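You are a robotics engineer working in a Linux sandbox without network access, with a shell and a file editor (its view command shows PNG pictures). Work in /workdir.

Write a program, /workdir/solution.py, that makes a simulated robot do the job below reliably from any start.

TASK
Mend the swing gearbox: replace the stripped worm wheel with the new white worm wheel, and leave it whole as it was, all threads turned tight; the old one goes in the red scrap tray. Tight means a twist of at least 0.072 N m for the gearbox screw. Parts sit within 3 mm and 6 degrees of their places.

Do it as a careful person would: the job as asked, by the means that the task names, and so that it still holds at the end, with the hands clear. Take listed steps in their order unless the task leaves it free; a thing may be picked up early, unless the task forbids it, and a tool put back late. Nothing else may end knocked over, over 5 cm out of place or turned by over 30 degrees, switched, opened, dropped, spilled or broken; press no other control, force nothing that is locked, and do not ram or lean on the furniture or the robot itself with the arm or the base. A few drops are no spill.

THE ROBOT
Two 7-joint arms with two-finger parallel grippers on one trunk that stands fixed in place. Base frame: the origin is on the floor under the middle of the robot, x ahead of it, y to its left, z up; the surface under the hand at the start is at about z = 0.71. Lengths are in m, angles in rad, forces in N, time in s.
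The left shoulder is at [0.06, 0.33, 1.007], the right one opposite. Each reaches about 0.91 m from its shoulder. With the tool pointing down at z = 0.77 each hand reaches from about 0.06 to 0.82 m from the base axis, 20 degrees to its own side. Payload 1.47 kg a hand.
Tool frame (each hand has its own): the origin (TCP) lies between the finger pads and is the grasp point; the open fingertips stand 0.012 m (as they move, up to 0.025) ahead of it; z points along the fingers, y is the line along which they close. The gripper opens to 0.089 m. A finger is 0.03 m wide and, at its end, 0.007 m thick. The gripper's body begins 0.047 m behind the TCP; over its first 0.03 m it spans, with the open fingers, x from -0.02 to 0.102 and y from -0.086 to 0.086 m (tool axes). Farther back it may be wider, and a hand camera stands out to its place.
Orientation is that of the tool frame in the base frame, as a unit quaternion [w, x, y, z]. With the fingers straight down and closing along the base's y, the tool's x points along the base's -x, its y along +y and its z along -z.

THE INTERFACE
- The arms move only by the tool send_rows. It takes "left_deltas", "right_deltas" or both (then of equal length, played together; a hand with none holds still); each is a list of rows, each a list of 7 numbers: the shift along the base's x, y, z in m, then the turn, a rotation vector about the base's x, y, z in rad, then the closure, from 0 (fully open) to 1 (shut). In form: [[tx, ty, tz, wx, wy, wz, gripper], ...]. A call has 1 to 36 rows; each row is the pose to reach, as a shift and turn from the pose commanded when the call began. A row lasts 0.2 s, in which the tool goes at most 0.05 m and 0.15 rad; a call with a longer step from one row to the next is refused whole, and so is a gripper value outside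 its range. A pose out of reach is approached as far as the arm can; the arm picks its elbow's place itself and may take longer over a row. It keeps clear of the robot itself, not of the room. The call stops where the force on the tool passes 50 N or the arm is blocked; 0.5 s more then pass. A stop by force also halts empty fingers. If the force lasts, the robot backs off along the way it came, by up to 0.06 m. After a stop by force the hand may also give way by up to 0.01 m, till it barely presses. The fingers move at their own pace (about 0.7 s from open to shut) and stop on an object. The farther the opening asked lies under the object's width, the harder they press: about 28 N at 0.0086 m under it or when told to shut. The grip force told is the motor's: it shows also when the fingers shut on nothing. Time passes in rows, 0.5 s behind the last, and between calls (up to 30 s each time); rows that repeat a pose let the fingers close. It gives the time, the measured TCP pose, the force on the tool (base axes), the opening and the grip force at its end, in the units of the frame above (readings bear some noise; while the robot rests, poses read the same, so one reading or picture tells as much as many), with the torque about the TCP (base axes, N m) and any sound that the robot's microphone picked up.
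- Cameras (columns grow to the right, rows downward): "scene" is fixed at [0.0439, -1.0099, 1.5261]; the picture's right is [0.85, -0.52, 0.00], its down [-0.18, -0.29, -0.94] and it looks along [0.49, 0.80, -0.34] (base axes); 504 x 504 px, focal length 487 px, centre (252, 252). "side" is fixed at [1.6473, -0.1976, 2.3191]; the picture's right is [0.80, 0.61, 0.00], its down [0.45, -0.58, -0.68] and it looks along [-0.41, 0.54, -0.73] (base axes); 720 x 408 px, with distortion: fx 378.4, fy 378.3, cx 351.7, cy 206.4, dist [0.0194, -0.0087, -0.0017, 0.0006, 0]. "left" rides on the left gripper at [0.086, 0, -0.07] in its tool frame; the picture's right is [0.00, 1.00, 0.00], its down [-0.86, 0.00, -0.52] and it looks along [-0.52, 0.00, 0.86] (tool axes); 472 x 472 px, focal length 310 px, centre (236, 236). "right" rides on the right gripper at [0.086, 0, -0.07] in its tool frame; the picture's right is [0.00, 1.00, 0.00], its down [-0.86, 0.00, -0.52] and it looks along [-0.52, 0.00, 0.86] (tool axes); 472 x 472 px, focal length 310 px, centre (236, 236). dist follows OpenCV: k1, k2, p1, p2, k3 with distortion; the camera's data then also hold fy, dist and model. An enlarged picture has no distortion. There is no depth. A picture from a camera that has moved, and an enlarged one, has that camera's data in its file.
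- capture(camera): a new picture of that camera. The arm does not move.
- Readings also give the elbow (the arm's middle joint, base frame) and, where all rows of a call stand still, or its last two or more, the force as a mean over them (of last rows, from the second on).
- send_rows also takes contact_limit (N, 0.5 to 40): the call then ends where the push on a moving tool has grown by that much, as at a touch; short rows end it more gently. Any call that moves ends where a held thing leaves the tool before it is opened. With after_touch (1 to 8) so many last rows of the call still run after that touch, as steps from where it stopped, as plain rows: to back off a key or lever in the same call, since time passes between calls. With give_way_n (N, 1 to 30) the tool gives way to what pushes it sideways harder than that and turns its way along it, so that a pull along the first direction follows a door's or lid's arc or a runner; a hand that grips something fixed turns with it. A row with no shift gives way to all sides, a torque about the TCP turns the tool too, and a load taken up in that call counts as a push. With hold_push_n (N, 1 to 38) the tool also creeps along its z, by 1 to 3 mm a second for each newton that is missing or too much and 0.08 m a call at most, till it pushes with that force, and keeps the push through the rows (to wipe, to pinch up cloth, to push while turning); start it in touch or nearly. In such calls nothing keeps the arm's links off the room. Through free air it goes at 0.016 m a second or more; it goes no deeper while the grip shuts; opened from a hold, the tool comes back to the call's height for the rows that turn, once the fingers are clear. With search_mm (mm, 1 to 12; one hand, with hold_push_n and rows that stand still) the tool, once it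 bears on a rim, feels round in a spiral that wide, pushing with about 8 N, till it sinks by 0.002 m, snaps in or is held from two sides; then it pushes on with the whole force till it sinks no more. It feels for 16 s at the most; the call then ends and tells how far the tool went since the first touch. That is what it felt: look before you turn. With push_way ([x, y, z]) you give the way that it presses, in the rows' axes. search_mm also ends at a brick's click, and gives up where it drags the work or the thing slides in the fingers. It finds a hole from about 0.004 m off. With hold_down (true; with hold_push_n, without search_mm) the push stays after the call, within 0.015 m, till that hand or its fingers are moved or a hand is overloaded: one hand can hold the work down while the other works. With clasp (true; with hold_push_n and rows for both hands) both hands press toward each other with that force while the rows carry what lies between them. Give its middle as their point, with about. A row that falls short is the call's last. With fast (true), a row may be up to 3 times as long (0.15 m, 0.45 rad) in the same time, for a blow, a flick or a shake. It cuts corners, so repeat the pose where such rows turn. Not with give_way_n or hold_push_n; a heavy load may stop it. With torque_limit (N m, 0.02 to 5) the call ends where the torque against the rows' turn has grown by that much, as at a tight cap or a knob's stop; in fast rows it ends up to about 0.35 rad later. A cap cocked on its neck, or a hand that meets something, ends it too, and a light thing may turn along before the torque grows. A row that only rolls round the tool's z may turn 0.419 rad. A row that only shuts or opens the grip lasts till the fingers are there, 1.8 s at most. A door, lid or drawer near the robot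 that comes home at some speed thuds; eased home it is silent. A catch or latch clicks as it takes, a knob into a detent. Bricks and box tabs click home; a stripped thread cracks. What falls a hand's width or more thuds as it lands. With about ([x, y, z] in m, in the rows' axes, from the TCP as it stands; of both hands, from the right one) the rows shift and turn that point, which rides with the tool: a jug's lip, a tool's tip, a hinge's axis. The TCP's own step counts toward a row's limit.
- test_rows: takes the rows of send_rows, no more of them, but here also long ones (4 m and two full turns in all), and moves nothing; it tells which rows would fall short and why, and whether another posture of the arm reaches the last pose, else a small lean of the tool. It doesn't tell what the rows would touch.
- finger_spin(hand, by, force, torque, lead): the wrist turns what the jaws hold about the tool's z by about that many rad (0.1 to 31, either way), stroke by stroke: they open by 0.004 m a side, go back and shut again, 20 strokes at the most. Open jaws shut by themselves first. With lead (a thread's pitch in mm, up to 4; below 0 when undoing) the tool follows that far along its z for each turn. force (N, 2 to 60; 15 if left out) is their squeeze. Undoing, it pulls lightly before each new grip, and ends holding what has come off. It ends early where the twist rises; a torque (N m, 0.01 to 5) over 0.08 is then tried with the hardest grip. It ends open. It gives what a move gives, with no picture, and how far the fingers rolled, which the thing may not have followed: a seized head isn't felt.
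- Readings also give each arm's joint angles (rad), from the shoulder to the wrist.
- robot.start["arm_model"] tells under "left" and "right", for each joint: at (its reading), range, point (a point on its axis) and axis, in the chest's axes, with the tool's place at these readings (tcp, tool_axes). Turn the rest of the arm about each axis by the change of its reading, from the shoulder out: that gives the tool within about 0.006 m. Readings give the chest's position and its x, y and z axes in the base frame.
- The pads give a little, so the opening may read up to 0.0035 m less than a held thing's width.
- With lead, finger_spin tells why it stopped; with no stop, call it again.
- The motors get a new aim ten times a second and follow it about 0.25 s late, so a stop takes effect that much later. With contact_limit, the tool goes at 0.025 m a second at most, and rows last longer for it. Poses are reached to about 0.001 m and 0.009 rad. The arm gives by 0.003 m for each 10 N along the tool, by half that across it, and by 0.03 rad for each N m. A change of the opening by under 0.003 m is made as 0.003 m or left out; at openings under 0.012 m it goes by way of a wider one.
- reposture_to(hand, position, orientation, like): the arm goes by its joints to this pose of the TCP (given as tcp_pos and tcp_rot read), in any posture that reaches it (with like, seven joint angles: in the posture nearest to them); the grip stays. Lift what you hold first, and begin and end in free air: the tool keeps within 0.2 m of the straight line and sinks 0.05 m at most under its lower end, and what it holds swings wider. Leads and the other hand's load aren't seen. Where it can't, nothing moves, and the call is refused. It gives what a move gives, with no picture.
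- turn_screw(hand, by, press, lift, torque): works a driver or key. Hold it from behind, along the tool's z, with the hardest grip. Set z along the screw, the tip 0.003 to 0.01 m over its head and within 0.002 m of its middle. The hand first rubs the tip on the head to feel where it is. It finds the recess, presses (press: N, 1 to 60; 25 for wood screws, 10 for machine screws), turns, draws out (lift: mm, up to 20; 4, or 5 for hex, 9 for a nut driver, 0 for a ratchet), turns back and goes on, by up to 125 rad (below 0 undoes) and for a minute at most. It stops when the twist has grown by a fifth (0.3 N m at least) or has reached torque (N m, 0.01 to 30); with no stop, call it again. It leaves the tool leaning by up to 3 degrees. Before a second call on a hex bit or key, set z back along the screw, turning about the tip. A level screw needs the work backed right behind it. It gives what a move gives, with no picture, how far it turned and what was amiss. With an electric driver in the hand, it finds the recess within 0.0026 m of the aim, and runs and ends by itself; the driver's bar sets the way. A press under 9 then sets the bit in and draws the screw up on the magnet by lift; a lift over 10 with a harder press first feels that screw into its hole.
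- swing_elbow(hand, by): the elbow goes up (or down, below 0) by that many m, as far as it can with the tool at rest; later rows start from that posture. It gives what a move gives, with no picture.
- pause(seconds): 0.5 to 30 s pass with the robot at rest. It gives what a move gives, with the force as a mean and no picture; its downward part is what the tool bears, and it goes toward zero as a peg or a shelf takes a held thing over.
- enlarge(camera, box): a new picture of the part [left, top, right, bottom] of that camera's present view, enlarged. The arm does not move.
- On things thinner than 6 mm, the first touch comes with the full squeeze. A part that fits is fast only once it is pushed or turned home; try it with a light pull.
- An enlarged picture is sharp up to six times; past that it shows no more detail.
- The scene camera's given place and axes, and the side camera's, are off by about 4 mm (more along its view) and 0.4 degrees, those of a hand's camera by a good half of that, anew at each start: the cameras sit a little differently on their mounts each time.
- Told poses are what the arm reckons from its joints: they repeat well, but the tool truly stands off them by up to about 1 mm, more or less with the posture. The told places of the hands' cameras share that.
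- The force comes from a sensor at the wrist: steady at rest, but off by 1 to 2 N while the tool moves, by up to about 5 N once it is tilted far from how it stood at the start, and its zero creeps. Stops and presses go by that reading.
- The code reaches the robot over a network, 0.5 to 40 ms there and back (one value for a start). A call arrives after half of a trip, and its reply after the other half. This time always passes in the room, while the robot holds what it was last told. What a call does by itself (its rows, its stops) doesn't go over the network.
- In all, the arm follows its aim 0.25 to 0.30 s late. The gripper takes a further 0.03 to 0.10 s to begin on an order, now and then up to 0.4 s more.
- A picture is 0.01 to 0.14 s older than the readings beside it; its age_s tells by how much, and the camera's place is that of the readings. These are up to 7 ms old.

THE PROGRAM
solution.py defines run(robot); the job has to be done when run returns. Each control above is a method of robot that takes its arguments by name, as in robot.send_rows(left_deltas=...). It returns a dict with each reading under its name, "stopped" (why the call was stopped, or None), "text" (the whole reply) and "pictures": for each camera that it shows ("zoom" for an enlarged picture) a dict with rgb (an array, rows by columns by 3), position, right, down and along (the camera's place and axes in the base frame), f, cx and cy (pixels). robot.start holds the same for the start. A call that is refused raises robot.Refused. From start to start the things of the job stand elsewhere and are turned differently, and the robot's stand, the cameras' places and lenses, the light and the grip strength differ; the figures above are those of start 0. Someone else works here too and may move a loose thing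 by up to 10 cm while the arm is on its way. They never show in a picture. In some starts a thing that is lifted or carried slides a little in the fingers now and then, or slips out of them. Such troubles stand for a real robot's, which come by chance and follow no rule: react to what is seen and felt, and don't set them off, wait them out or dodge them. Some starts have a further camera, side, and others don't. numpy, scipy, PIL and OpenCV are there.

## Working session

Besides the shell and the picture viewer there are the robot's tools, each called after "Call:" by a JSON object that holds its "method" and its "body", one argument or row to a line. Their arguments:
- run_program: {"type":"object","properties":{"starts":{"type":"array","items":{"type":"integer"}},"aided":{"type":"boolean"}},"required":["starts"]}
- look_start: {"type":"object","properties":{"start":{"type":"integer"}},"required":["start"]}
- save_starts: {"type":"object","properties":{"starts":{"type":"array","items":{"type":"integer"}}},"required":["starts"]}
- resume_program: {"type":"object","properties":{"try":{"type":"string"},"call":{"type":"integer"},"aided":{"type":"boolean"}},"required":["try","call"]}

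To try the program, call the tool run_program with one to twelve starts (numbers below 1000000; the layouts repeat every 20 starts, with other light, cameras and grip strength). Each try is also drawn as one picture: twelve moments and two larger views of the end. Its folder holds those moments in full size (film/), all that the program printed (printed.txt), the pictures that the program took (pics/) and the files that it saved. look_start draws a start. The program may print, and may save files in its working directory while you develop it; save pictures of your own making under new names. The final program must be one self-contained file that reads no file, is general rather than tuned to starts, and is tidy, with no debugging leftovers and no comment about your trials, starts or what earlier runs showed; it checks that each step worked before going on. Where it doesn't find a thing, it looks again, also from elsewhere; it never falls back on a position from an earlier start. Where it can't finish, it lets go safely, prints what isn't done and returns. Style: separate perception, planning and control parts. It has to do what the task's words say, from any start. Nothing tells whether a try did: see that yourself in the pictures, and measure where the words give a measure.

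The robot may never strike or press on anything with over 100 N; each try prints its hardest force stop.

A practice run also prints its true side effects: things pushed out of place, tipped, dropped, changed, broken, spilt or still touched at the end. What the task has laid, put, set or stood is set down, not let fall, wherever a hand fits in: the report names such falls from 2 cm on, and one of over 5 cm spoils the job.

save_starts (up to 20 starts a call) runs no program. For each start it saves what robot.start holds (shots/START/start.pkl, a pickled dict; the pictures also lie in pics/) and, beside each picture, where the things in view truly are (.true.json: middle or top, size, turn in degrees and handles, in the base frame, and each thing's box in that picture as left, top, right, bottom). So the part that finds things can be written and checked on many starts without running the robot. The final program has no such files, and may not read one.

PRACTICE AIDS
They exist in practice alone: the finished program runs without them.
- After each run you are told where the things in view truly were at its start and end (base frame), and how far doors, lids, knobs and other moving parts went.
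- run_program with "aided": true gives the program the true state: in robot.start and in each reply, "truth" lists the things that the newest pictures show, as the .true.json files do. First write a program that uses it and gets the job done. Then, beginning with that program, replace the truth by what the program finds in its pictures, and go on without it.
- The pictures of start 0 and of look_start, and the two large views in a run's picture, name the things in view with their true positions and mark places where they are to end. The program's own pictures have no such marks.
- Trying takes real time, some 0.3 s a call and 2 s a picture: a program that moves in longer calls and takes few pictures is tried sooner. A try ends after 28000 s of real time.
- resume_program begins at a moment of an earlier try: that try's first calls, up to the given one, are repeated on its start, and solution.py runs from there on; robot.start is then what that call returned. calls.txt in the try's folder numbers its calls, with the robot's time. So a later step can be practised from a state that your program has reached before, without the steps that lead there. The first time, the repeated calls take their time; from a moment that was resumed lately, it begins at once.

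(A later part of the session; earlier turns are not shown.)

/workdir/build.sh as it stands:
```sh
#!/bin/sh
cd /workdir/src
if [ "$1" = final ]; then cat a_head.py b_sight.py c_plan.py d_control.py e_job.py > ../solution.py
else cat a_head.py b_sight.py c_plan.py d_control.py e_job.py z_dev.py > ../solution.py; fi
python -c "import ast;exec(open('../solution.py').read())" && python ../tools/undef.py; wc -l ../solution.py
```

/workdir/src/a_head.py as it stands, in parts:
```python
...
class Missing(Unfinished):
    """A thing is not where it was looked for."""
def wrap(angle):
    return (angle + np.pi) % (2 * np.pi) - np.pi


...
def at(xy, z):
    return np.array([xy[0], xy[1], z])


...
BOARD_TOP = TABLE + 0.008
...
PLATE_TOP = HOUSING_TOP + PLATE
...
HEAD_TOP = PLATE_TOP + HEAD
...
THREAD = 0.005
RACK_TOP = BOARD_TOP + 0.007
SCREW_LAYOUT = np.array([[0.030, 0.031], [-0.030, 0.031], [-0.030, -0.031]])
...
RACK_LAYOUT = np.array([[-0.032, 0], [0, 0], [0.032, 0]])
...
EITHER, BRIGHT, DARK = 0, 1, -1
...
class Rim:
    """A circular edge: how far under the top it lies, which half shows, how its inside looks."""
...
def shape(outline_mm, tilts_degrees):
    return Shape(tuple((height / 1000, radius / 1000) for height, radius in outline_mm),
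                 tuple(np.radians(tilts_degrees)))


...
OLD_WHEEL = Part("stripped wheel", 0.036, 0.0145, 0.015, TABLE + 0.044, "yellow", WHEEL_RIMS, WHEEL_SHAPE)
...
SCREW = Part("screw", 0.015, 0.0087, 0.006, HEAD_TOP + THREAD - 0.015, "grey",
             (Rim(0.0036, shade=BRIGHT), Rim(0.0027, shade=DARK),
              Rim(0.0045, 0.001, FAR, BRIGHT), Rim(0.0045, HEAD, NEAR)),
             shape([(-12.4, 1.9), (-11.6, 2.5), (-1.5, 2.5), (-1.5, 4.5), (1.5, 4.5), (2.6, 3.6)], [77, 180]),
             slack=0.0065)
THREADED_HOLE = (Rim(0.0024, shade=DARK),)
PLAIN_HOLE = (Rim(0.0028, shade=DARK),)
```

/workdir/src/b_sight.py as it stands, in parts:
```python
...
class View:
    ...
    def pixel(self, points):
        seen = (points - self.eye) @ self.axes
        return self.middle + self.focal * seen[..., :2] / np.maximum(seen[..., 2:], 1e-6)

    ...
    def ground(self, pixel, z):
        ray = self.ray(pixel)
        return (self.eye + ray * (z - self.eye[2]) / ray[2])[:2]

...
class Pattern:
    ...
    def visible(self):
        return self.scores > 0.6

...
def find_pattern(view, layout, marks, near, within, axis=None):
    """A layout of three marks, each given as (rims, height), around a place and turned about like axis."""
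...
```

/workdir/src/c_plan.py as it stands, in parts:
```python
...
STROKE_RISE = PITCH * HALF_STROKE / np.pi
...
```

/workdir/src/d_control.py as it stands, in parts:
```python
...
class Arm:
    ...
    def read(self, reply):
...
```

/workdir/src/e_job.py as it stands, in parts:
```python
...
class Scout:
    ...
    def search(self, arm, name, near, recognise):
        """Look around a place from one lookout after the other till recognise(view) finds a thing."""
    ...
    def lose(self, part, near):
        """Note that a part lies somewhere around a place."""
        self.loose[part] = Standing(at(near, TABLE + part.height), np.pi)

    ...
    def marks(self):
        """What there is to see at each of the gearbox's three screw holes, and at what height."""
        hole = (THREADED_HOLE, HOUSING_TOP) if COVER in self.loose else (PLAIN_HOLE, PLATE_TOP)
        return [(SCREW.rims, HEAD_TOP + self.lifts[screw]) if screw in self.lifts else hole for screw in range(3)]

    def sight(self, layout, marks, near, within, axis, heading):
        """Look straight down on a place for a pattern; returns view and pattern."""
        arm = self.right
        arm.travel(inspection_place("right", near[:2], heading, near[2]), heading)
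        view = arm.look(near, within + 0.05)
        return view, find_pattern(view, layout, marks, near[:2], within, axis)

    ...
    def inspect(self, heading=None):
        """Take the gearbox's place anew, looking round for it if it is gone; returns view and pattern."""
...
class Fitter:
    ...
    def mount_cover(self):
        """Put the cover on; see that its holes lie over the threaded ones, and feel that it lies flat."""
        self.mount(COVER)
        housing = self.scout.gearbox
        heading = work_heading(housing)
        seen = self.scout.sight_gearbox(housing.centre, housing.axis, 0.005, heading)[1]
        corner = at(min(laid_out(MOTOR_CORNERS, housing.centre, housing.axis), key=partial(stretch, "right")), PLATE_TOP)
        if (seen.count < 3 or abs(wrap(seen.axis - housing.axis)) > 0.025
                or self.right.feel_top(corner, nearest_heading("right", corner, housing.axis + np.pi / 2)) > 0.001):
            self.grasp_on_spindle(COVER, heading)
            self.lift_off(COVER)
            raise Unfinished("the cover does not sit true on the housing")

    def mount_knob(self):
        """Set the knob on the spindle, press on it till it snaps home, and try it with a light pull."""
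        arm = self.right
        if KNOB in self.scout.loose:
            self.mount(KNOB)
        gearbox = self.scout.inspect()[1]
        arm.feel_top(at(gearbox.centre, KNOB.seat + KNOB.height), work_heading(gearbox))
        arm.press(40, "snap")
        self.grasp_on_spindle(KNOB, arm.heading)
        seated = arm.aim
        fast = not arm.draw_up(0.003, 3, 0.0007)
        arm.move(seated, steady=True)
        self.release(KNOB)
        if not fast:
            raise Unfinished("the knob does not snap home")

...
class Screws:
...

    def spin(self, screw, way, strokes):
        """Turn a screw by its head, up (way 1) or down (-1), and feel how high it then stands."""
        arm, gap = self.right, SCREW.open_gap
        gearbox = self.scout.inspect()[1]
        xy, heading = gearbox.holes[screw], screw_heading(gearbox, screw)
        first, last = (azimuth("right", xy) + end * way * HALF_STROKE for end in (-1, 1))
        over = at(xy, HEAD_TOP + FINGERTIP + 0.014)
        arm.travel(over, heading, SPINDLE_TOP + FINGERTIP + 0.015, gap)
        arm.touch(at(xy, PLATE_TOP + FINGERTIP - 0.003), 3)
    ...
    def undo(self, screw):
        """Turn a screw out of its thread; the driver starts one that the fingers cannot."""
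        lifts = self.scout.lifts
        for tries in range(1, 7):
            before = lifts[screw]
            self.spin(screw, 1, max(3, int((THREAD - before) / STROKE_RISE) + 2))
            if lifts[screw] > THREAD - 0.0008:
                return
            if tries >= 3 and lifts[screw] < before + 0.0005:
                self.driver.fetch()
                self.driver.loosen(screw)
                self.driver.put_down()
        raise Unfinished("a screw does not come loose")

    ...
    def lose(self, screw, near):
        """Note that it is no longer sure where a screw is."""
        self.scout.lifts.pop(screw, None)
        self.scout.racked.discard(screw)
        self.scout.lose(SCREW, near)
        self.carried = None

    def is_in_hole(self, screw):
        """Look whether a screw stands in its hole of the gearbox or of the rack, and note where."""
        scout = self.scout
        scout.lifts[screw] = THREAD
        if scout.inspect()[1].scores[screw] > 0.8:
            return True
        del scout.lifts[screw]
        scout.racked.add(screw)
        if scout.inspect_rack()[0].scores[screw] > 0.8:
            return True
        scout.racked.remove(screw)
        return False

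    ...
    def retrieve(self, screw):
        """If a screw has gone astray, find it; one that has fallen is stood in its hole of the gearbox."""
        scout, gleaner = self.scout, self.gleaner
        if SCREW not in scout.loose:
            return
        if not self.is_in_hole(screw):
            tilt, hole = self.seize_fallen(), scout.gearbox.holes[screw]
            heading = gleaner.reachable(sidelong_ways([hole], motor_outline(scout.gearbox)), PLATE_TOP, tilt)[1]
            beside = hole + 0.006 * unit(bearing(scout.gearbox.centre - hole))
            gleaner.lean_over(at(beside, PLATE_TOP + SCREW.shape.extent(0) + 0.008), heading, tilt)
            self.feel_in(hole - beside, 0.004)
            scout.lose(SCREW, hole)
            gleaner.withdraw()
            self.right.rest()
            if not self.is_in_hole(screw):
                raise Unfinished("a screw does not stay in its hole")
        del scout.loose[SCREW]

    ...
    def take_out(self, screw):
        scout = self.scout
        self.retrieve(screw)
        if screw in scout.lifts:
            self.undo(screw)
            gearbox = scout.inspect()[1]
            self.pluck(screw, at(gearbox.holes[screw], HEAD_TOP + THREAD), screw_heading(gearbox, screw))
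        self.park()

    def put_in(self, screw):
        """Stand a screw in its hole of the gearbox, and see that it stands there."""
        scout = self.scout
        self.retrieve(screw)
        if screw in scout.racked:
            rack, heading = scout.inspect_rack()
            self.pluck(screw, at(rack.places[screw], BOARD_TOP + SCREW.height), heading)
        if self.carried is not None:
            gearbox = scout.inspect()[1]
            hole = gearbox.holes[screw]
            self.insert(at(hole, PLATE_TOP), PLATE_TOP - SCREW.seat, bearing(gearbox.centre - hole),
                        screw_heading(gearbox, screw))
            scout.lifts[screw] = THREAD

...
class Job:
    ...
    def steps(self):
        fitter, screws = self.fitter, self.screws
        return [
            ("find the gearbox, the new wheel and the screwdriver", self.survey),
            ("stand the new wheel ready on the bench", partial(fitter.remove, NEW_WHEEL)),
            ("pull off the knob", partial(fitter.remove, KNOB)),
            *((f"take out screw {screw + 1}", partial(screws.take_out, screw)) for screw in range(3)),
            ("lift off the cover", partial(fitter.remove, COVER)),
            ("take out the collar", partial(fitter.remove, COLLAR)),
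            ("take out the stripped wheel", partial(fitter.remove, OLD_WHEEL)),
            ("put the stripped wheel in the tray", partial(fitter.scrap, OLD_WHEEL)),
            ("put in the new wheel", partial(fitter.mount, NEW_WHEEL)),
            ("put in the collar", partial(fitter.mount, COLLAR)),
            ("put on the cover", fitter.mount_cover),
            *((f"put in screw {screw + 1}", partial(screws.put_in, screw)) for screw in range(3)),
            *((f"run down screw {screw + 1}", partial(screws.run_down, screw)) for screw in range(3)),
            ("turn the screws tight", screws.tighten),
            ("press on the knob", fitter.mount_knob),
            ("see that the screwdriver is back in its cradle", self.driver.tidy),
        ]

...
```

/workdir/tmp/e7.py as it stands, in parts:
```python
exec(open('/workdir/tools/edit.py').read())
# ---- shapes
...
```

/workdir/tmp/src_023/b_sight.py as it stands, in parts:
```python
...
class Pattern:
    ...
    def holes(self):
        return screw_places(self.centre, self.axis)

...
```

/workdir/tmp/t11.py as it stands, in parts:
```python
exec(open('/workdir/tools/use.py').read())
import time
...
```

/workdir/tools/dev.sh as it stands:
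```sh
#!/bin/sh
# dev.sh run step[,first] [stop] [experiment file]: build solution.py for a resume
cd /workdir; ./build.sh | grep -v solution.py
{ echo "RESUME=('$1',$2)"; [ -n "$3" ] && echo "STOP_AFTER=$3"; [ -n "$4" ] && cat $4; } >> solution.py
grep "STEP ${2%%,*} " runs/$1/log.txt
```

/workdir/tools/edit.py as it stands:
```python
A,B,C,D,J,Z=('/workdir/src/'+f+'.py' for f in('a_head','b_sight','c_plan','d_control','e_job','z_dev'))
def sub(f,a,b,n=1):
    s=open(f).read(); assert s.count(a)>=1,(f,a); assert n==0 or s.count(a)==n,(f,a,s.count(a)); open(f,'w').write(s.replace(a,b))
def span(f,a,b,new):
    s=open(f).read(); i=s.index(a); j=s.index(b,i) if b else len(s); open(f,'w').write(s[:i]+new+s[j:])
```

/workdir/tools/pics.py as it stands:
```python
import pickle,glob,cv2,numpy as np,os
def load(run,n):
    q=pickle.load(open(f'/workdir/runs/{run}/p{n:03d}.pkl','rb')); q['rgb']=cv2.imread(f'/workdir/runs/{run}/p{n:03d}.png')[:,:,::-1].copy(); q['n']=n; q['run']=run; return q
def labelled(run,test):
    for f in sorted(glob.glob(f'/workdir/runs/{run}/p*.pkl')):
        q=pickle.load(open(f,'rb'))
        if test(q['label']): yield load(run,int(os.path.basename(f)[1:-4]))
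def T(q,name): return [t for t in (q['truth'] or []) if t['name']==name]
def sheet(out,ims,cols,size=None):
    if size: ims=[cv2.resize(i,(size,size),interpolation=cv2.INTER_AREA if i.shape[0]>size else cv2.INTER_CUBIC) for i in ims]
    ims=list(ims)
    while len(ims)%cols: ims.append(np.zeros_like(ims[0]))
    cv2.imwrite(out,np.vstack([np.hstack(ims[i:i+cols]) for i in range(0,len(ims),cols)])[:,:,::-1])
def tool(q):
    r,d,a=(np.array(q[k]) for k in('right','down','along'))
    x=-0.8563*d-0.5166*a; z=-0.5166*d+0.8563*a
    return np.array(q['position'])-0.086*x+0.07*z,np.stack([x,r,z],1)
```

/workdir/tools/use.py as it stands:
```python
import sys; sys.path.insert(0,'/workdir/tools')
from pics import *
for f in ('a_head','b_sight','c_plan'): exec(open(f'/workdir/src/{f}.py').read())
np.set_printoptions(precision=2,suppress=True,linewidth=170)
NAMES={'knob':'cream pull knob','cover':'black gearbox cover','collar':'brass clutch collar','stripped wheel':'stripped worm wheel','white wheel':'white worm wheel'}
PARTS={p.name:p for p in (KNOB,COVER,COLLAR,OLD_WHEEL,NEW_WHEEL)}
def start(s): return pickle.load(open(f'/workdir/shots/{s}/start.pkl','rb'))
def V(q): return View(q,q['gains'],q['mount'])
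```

```bash
cd /workdir && cat > tmp/t12.py <<'E'
exec(open('/workdir/tools/use.py').read())
import re,collections
res=collections.defaultdict(list)
for run in sorted(glob.glob('runs/03[034]_start*')):
    where=''
    for l in open(run+'/log.txt'):
        if l.startswith('>>'): where=l[3:].strip()
        if l.startswith('## find_pattern'):
            m=re.search(r'sc \[(.*?)\]',l); sc=[float(x) for x in m.group(1).split()]
            res[re.sub(r'\[.*','',where)].append((min(sc),run[5:]))
for k,v in res.items(): v.sort(); print(k,len(v),[(a,b[-3:]) for a,b in v[:6]])
# empty holes scored as screws
e=[];r=[]
for run in sorted(glob.glob('runs/033_start*')):
    run=run[5:]
    qs=list(labelled(run,lambda l:l.startswith('put_in>inspect>')))[:1]
    for q in qs:
        v=V(q); c=v.ground(np.array(q['rgb'].shape[:2])/2,PLATE_TOP)
        p=find_pattern(v,SCREW_LAYOUT,[(PLAIN_HOLE,PLATE_TOP)]*3,c,0.012)
        for k in range(3):
            m=[(PLAIN_HOLE,PLATE_TOP)]*3; m[k]=(SCREW.rims,HEAD_TOP+THREAD)
            e.append(find_pattern(v,SCREW_LAYOUT,m,p.centre,0.012,p.axis).scores[k])
    for q in list(labelled(run,lambda l:l.startswith('take_out>park>inspect_rack')))[:1]:
        v=V(q); c=v.ground(np.array(q['rgb'].shape[:2])/2,RACK_TOP)
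        for k in range(3):
            m=[(PLAIN_HOLE,RACK_TOP)]*3; m[k]=(SCREW.rims,BOARD_TOP+0.015)
            r.append(find_pattern(v,RACK_LAYOUT,m,c,0.014,-1.57).scores[k])
print(np.sort(e)); print(np.sort(r))
E
python tmp/t12.py
```

```text
survey>survey>search_gearbox>search>recognise 26 [(0.11, '158'), (0.13, '151'), (0.27, '141'), (0.32, '157'), (0.92, '140'), (0.92, '141')]
survey>survey>search_gearbox>sight_gearbox>sight 24 [(0.95, '156'), (1.0, '132'), (1.0, '140'), (1.01, '154'), (1.04, '122'), (1.04, '141')]
survey>survey>inspect>sight_gearbox>sight 72 [(0.96, '144'), (0.96, '154'), (0.97, '148'), (0.98, '122'), (0.99, '148'), (1.0, '148')]
remove>fetch>take_off>inspect>sight_gearbox>sight 93 [(0.69, '143'), (0.79, '148'), (0.81, '141'), (0.81, '148'), (0.84, '147'), (0.85, '152')]
take_out>undo>spin>inspect>sight_gearbox>sight 71 [(0.99, '148'), (1.0, '158'), (1.0, '158'), (1.01, '156'), (1.01, '159'), (1.02, '148')]
take_out>inspect>sight_gearbox>sight 70 [(0.84, '147'), (0.89, '147'), (0.9, '141'), (0.95, '143'), (0.95, '144'), (0.99, '161')]
take_out>park>inspect_rack>sight 69 [(1.08, '141'), (1.09, '148'), (1.1, '150'), (1.11, '140'), (1.11, '141'), (1.11, '143')]
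mount>put_on>inspect>sight_gearbox>sight 42 [(1.9, '145'), (1.91, '141'), (1.91, '145'), (1.92, '141'), (1.93, '152'), (1.95, '152')]
mount_cover>fetch>pick_up>inspect_cover>sight 10 [(1.17, '148'), (1.47, '140'), (1.52, '122'), (1.71, '145'), (1.74, '150'), (1.75, '141')]
mount_cover>put_on>inspect>sight_gearbox>sight 10 [(1.88, '145'), (1.94, '140'), (1.94, '141'), (1.95, '148'), (1.95, '149'), (1.99, '146')]
mount_cover>sight_gearbox>sight 23 [(0.62, '152'), (0.64, '153'), (0.72, '147'), (0.72, '161'), (0.75, '161'), (0.76, '141')]
put_in>inspect_rack>sight 57 [(1.07, '151'), (1.09, '145'), (1.1, '141'), (1.11, '144'), (1.11, '147'), (1.11, '152')]
put_in>inspect>sight_gearbox>sight 57 [(0.42, '147'), (0.66, '153'), (0.7, '152'), (0.71, '153'), (0.73, '141'), (0.74, '153')]
put_in>spin>inspect>sight_gearbox>sight 42 [(0.16, '147'), (0.44, '147'), (0.56, '141'), (0.7, '147'), (0.76, '141'), (0.8, '148')]
tighten>inspect>sight_gearbox>sight 20 [(0.29, '147'), (0.3, '147'), (0.32, '147'), (0.99, '148'), (0.99, '159'), (1.02, '148')]
mount_knob>mount>put_on>inspect>sight_gearbox>sight 13 [(1.0, '148'), (1.0, '156'), (1.0, '159'), (1.05, '150'), (1.06, '152'), (1.09, '122')]
mount_knob>inspect>sight_gearbox>sight 13 [(0.97, '159'), (0.98, '148'), (0.98, '156'), (1.03, '150'), (1.07, '152'), (1.07, '155')]
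mount_cover>mount>fetch>pick_up>inspect_cover>sight 11 [(0.98, '148'), (1.39, '156'), (1.49, '156'), (1.51, '159'), (1.68, '151'), (1.72, '161')]
mount_cover>mount>put_on>inspect>sight_gearbox>sight 13 [(1.69, '151'), (1.88, '148'), (1.92, '152'), (2.04, '156'), (2.04, '161'), (2.04, '161')]
run_down>spin>inspect>sight_gearbox>sight 27 [(1.0, '159'), (1.02, '148'), (1.03, '148'), (1.03, '159'), (1.04, '159'), (1.05, '156')]
mount_cover>mount>fetch>take_off>inspect>sight_gearbox>sight 3 [(0.78, '161'), (0.83, '161'), (0.94, '161')]
experiment>survey>survey>search_gearbox>search>recognise 8 [(1.02, '165'), (1.06, '166'), (1.07, '167'), (1.07, '169'), (1.09, '162'), (1.1, '168')]
experiment>survey>survey>search_gearbox>sight_gearbox>sight 8 [(0.97, '166'), (1.01, '169'), (1.02, '162'), (1.03, '163'), (1.04, '164'), (1.05, '165')]
experiment>survey>survey>inspect>sight_gearbox>sight 24 [(0.97, '168'), (0.99, '164'), (1.0, '164'), (1.0, '167'), (1.01, '164'), (1.01, '165')]
experiment>remove>fetch>take_off>inspect>sight_gearbox>sight 32 [(0.74, '168'), (0.82, '165'), (0.94, '169'), (0.95, '163'), (0.99, '164'), (0.99, '167')]
experiment>take_out>undo>spin>inspect>sight_gearbox>sight 24 [(1.01, '164'), (1.02, '167'), (1.02, '168'), (1.04, '164'), (1.04, '169'), (1.05, '162')]
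experiment>take_out>inspect>sight_gearbox>sight 24 [(0.91, '163'), (0.97, '169'), (1.02, '165'), (1.04, '164'), (1.04, '164'), (1.04, '167')]
experiment>take_out>park>inspect_rack>sight 24 [(1.09, '164'), (1.09, '165'), (1.1, '164'), (1.1, '166'), (1.11, '166'), (1.11, '168')]
experiment>fetch>pick_up>inspect_cover>sight 7 [(1.15, '168'), (1.5, '162'), (1.68, '167'), (1.68, '169'), (1.7, '165'), (1.83, '166')]
experiment>inspect_rack>sight 7 [(1.11, '165'), (1.12, '169'), (1.13, '168'), (1.14, '166'), (1.15, '163'), (1.15, '167')]
[0.13 0.16 0.16 0.17 0.17 0.18 0.19 0.19 0.19 0.2  0.2  0.21 0.22 0.23 0.3  0.32 0.35 0.35 0.35 0.39 0.39 0.41 0.41 0.42 0.42 0.44 0.47]
[0.47 0.48 0.48 0.49 0.49 0.5  0.5  0.5  0.5  0.51 0.51 0.51 0.51 0.51 0.51 0.51 0.52 0.52 0.52 0.52 0.52 0.52 0.52 0.52 0.52 0.53 0.53 0.53 0.53 0.53 0.54 0.54 0.54
 0.54 0.54 0.55]
```

```bash
cd /workdir && cat > tmp/t13.py <<'E'
exec(open('/workdir/tools/use.py').read())
ims=[];o=[]
for run in sorted(glob.glob('runs/03[03]_start*')):
    run=run[5:]
    for q in list(labelled(run,lambda l:l.startswith('mount_cover>sight_gearbox')))[-1:]:
        v=V(q); c=v.ground(np.array(q['rgb'].shape[:2])/2,PLATE_TOP)
        p=find_pattern(v,SCREW_LAYOUT,[(PLAIN_HOLE,PLATE_TOP)]*3,c,0.012)
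        p2=find_pattern(v,SCREW_LAYOUT,[((Rim(0.0028),),PLATE_TOP)]*3,c,0.012)
        print(run,p.scores,p2.scores,1000*(p2.centre-p.centre))
        if p.scores.min()<0.8:
          for h in p.holes:
            x,y=np.int32(v.pixel(at(h,PLATE_TOP))); ims.append(cv2.resize(q['rgb'][max(0,y-24):y+24,max(0,x-24):x+24],(160,160),interpolation=cv2.INTER_CUBIC))
sheet('tmp/g.png',ims,9)
E
python tmp/t13.py
```

```text
030_start122 [1.76 1.57 0.94] [1.68 1.43 0.95] [-0.01  0.1 ]
030_start140 [1.89 2.07 1.41] [1.72 2.07 1.44] [0.05 0.11]
030_start141 [1.47 1.11 0.76] [1.47 1.21 0.89] [ 0.03 -0.03]
030_start144 [1.65 1.67 0.99] [1.59 1.65 0.97] [0.05 0.12]
030_start145 [1.74 1.91 1.67] [1.56 1.85 1.54] [0. 0.]
030_start146 [1.73 1.68 1.48] [1.54 1.59 1.53] [0. 0.]
030_start147 [1.27 1.31 0.71] [1.38 1.43 0.85] [ 0.15 -0.09]
030_start148 [1.64 1.24 0.94] [1.66 1.38 1.41] [ 0.2 -0. ]
030_start149 [1.78 1.52 1.27] [1.68 1.49 1.42] [-0.02  0.1 ]
030_start150 [1.77 1.77 1.16] [1.64 1.69 1.36] [0.13 0.13]
033_start148 [1.66 1.18 0.81] [1.67 1.27 1.35] [ 0.36 -0.28]
033_start151 [1.31 1.59 0.88] [1.39 1.51 0.87] [-0.  0.]
033_start152 [1.62 1.69 0.62] [1.59 1.64 0.79] [-0.1   0.15]
033_start153 [1.72 1.23 0.63] [1.67 1.22 0.84] [-0.14  0.14]
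033_start154 [1.71 1.42 0.82] [1.61 1.39 0.85] [-0.   -0.08]
033_start155 [1.52 1.42 1.15] [1.47 1.38 1.11] [0.05 0.12]
033_start156 [1.57 1.4  0.8 ] [1.5  1.52 0.93] [-0.06 -0.05]
033_start157 [1.28 1.19 0.84] [1.39 1.31 0.94] [ 0.09 -0.04]
033_start159 [1.63 1.54 1.  ] [1.48 1.59 1.18] [0.06 0.12]
033_start161 [1.34 1.21 0.76] [1.4  1.32 0.84] [0.03 0.16]
```

```bash
cd /workdir && cat > tmp/e8.py <<'E'
exec(open('/workdir/tools/edit.py').read())
sub(J,'if (seen.count < 3 or abs(wrap(seen.axis','if (seen.count < 2 or abs(wrap(seen.axis')
sub(J,'''            ("take out the stripped wheel", partial(fitter.remove, OLD_WHEEL)),
            ("put the stripped wheel in the tray", partial(fitter.scrap, OLD_WHEEL)),
''','''            ("take out the stripped wheel and put it in the tray", partial(fitter.scrap, OLD_WHEEL)),
''')
sub(J,'.scores[screw] > 0.8','.scores[screw] > 0.7',2)
sub(J,'''    def spin(self, screw, way, strokes):''','''    def sight(self, screw):
        """The gearbox as it is now, with a screw seen in its hole."""
        gearbox = self.scout.inspect()[1]
        if not gearbox.visible[screw]:
            self.lose(screw, gearbox.holes[screw])
            raise Missing("a screw is not in its hole")
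        return gearbox

    def spin(self, screw, way, strokes):''')
sub(J,'''        gearbox = self.scout.inspect()[1]
        xy, heading = gearbox.holes[screw]''','''        gearbox = self.sight(screw)
        xy, heading = gearbox.holes[screw]''')
sub(J,'''            self.undo(screw)
            gearbox = scout.inspect()[1]''','''            self.undo(screw)
            gearbox = self.sight(screw)''')
sub(J,'"""Stand a screw in its hole of the gearbox, and see that it stands there."""','"""Stand a screw in its hole of the gearbox, unless it is there."""')
sub(J,'''        lifts = self.scout.lifts
        for _ in range(3):
            self.spin(screw, -1, int(lifts[screw] / STROKE_RISE) - 1)
            if lifts[screw] < THREAD / 2:
                return
''','''        lifts = self.scout.lifts
        self.put_in(screw)
        for _ in range(3):
            self.spin(screw, -1, int(lifts[screw] / STROKE_RISE) - 1)
            if lifts[screw] < THREAD / 2:
                self.sight(screw)
                return
''')
sub(J,'''        if SCREW not in scout.loose:
            return
''','''        if SCREW not in scout.loose:
            return
''')
E
python tmp/e8.py && sh tools/dev.sh 030_start132 99,3 3
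```

```text
undefined [] unused ['persistent_id', 'persistent_load']
## STEP 99 after call 104
```

```bash
cd /workdir && cat > tmp/e9.py <<'E'
exec(open('/workdir/tools/edit.py').read())
sub(A,'PLAIN_HOLE = (Rim(0.0028, shade=DARK),)\n','PLAIN_HOLE = (Rim(0.0028, shade=DARK),)\nCOVERED_HOLE = (Rim(0.0028),)\n')
sub(J,'else (PLAIN_HOLE, PLATE_TOP)','else (COVERED_HOLE, PLATE_TOP)')
E
python tmp/e9.py && sh tools/dev.sh 030_start132 99,3 3
```

```text
undefined [] unused ['persistent_id', 'persistent_load']
## STEP 99 after call 104
```

Call:
{"method": "resume_program", "body": {
  "try": "030_start132",
  "call": 104,
  "aided": true
}}

```text
start 132: the program ran to its end; ended at 2114 s after 835 calls; force stops 0; side effects: none; picture: runs/035_start132/film.png
truly, at the start (base frame, m): pedestal fan motor middle [0.61, -0.054, 0.766], turned -92.0 degrees; white worm wheel middle [0.667, -0.273, 0.736], turned 34.0 degrees; black gearbox cover middle [0.608, -0.104, 0.788], turned -93.0 degrees; gearbox screw middle [0.578, -0.073, 0.773], turned -92.0 degrees; gearbox screw middle [0.575, -0.133, 0.773], turned -92.0 degrees; gearbox screw middle [0.637, -0.136, 0.773], turned -92.0 degrees; cream pull knob middle [0.608, -0.104, 0.823], turned -92.0 degrees; gear scrap top [0.622, 0.143, 0.714], turned -85.0 degrees; blue screwdriver middle [0.562, -0.295, 0.733], turned -90.0 degrees; red scrap tray middle [0.622, 0.143, 0.722], turned -85.0 degrees; gear board middle [0.61, -0.296, 0.721], turned -90.0 degrees
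truly, at the end (base frame, m): pedestal fan motor middle [0.611, -0.054, 0.766], turned -92.0 degrees; white worm wheel middle [0.411, -0.183, 0.728], turned 35.0 degrees; black gearbox cover middle [0.609, -0.104, 0.788], turned -92.0 degrees; gearbox screw middle [0.579, -0.073, 0.778], turned 152.0 degrees; cream pull knob middle [0.404, -0.108, 0.723], turned -91.0 degrees; gear scrap top [0.622, 0.143, 0.714], turned -85.0 degrees; blue screwdriver middle [0.558, -0.295, 0.733], turned -92.0 degrees; gear board middle [0.608, -0.296, 0.721], turned -91.0 degrees
truly, parts that move: red side cutters handle turns from 0 (shut) to 38 (open) degrees: -0 at the start, -0 to -0 on the way, -0 at the end
call 142 take_out>retrieve>seize_fallen>turn_over>lay>lean_over>travel[screw]: what the right hand held has slipped from it
call 211 take_out>retrieve>feel_in>rise: a screw does not go into its hole
call 286 take_out>retrieve>feel_in>rise: a screw does not go into its hole
call 361 take_out>retrieve>feel_in>rise: a screw does not go into its hole
call 609 take_out>undo>fetch>take_from_left: what the right hand held has slipped from it
call 929 take_out>undo>put_down>lay>rise: a screw does not come loose
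Not done: take out screw 1.
calls 939 cpu 32
```

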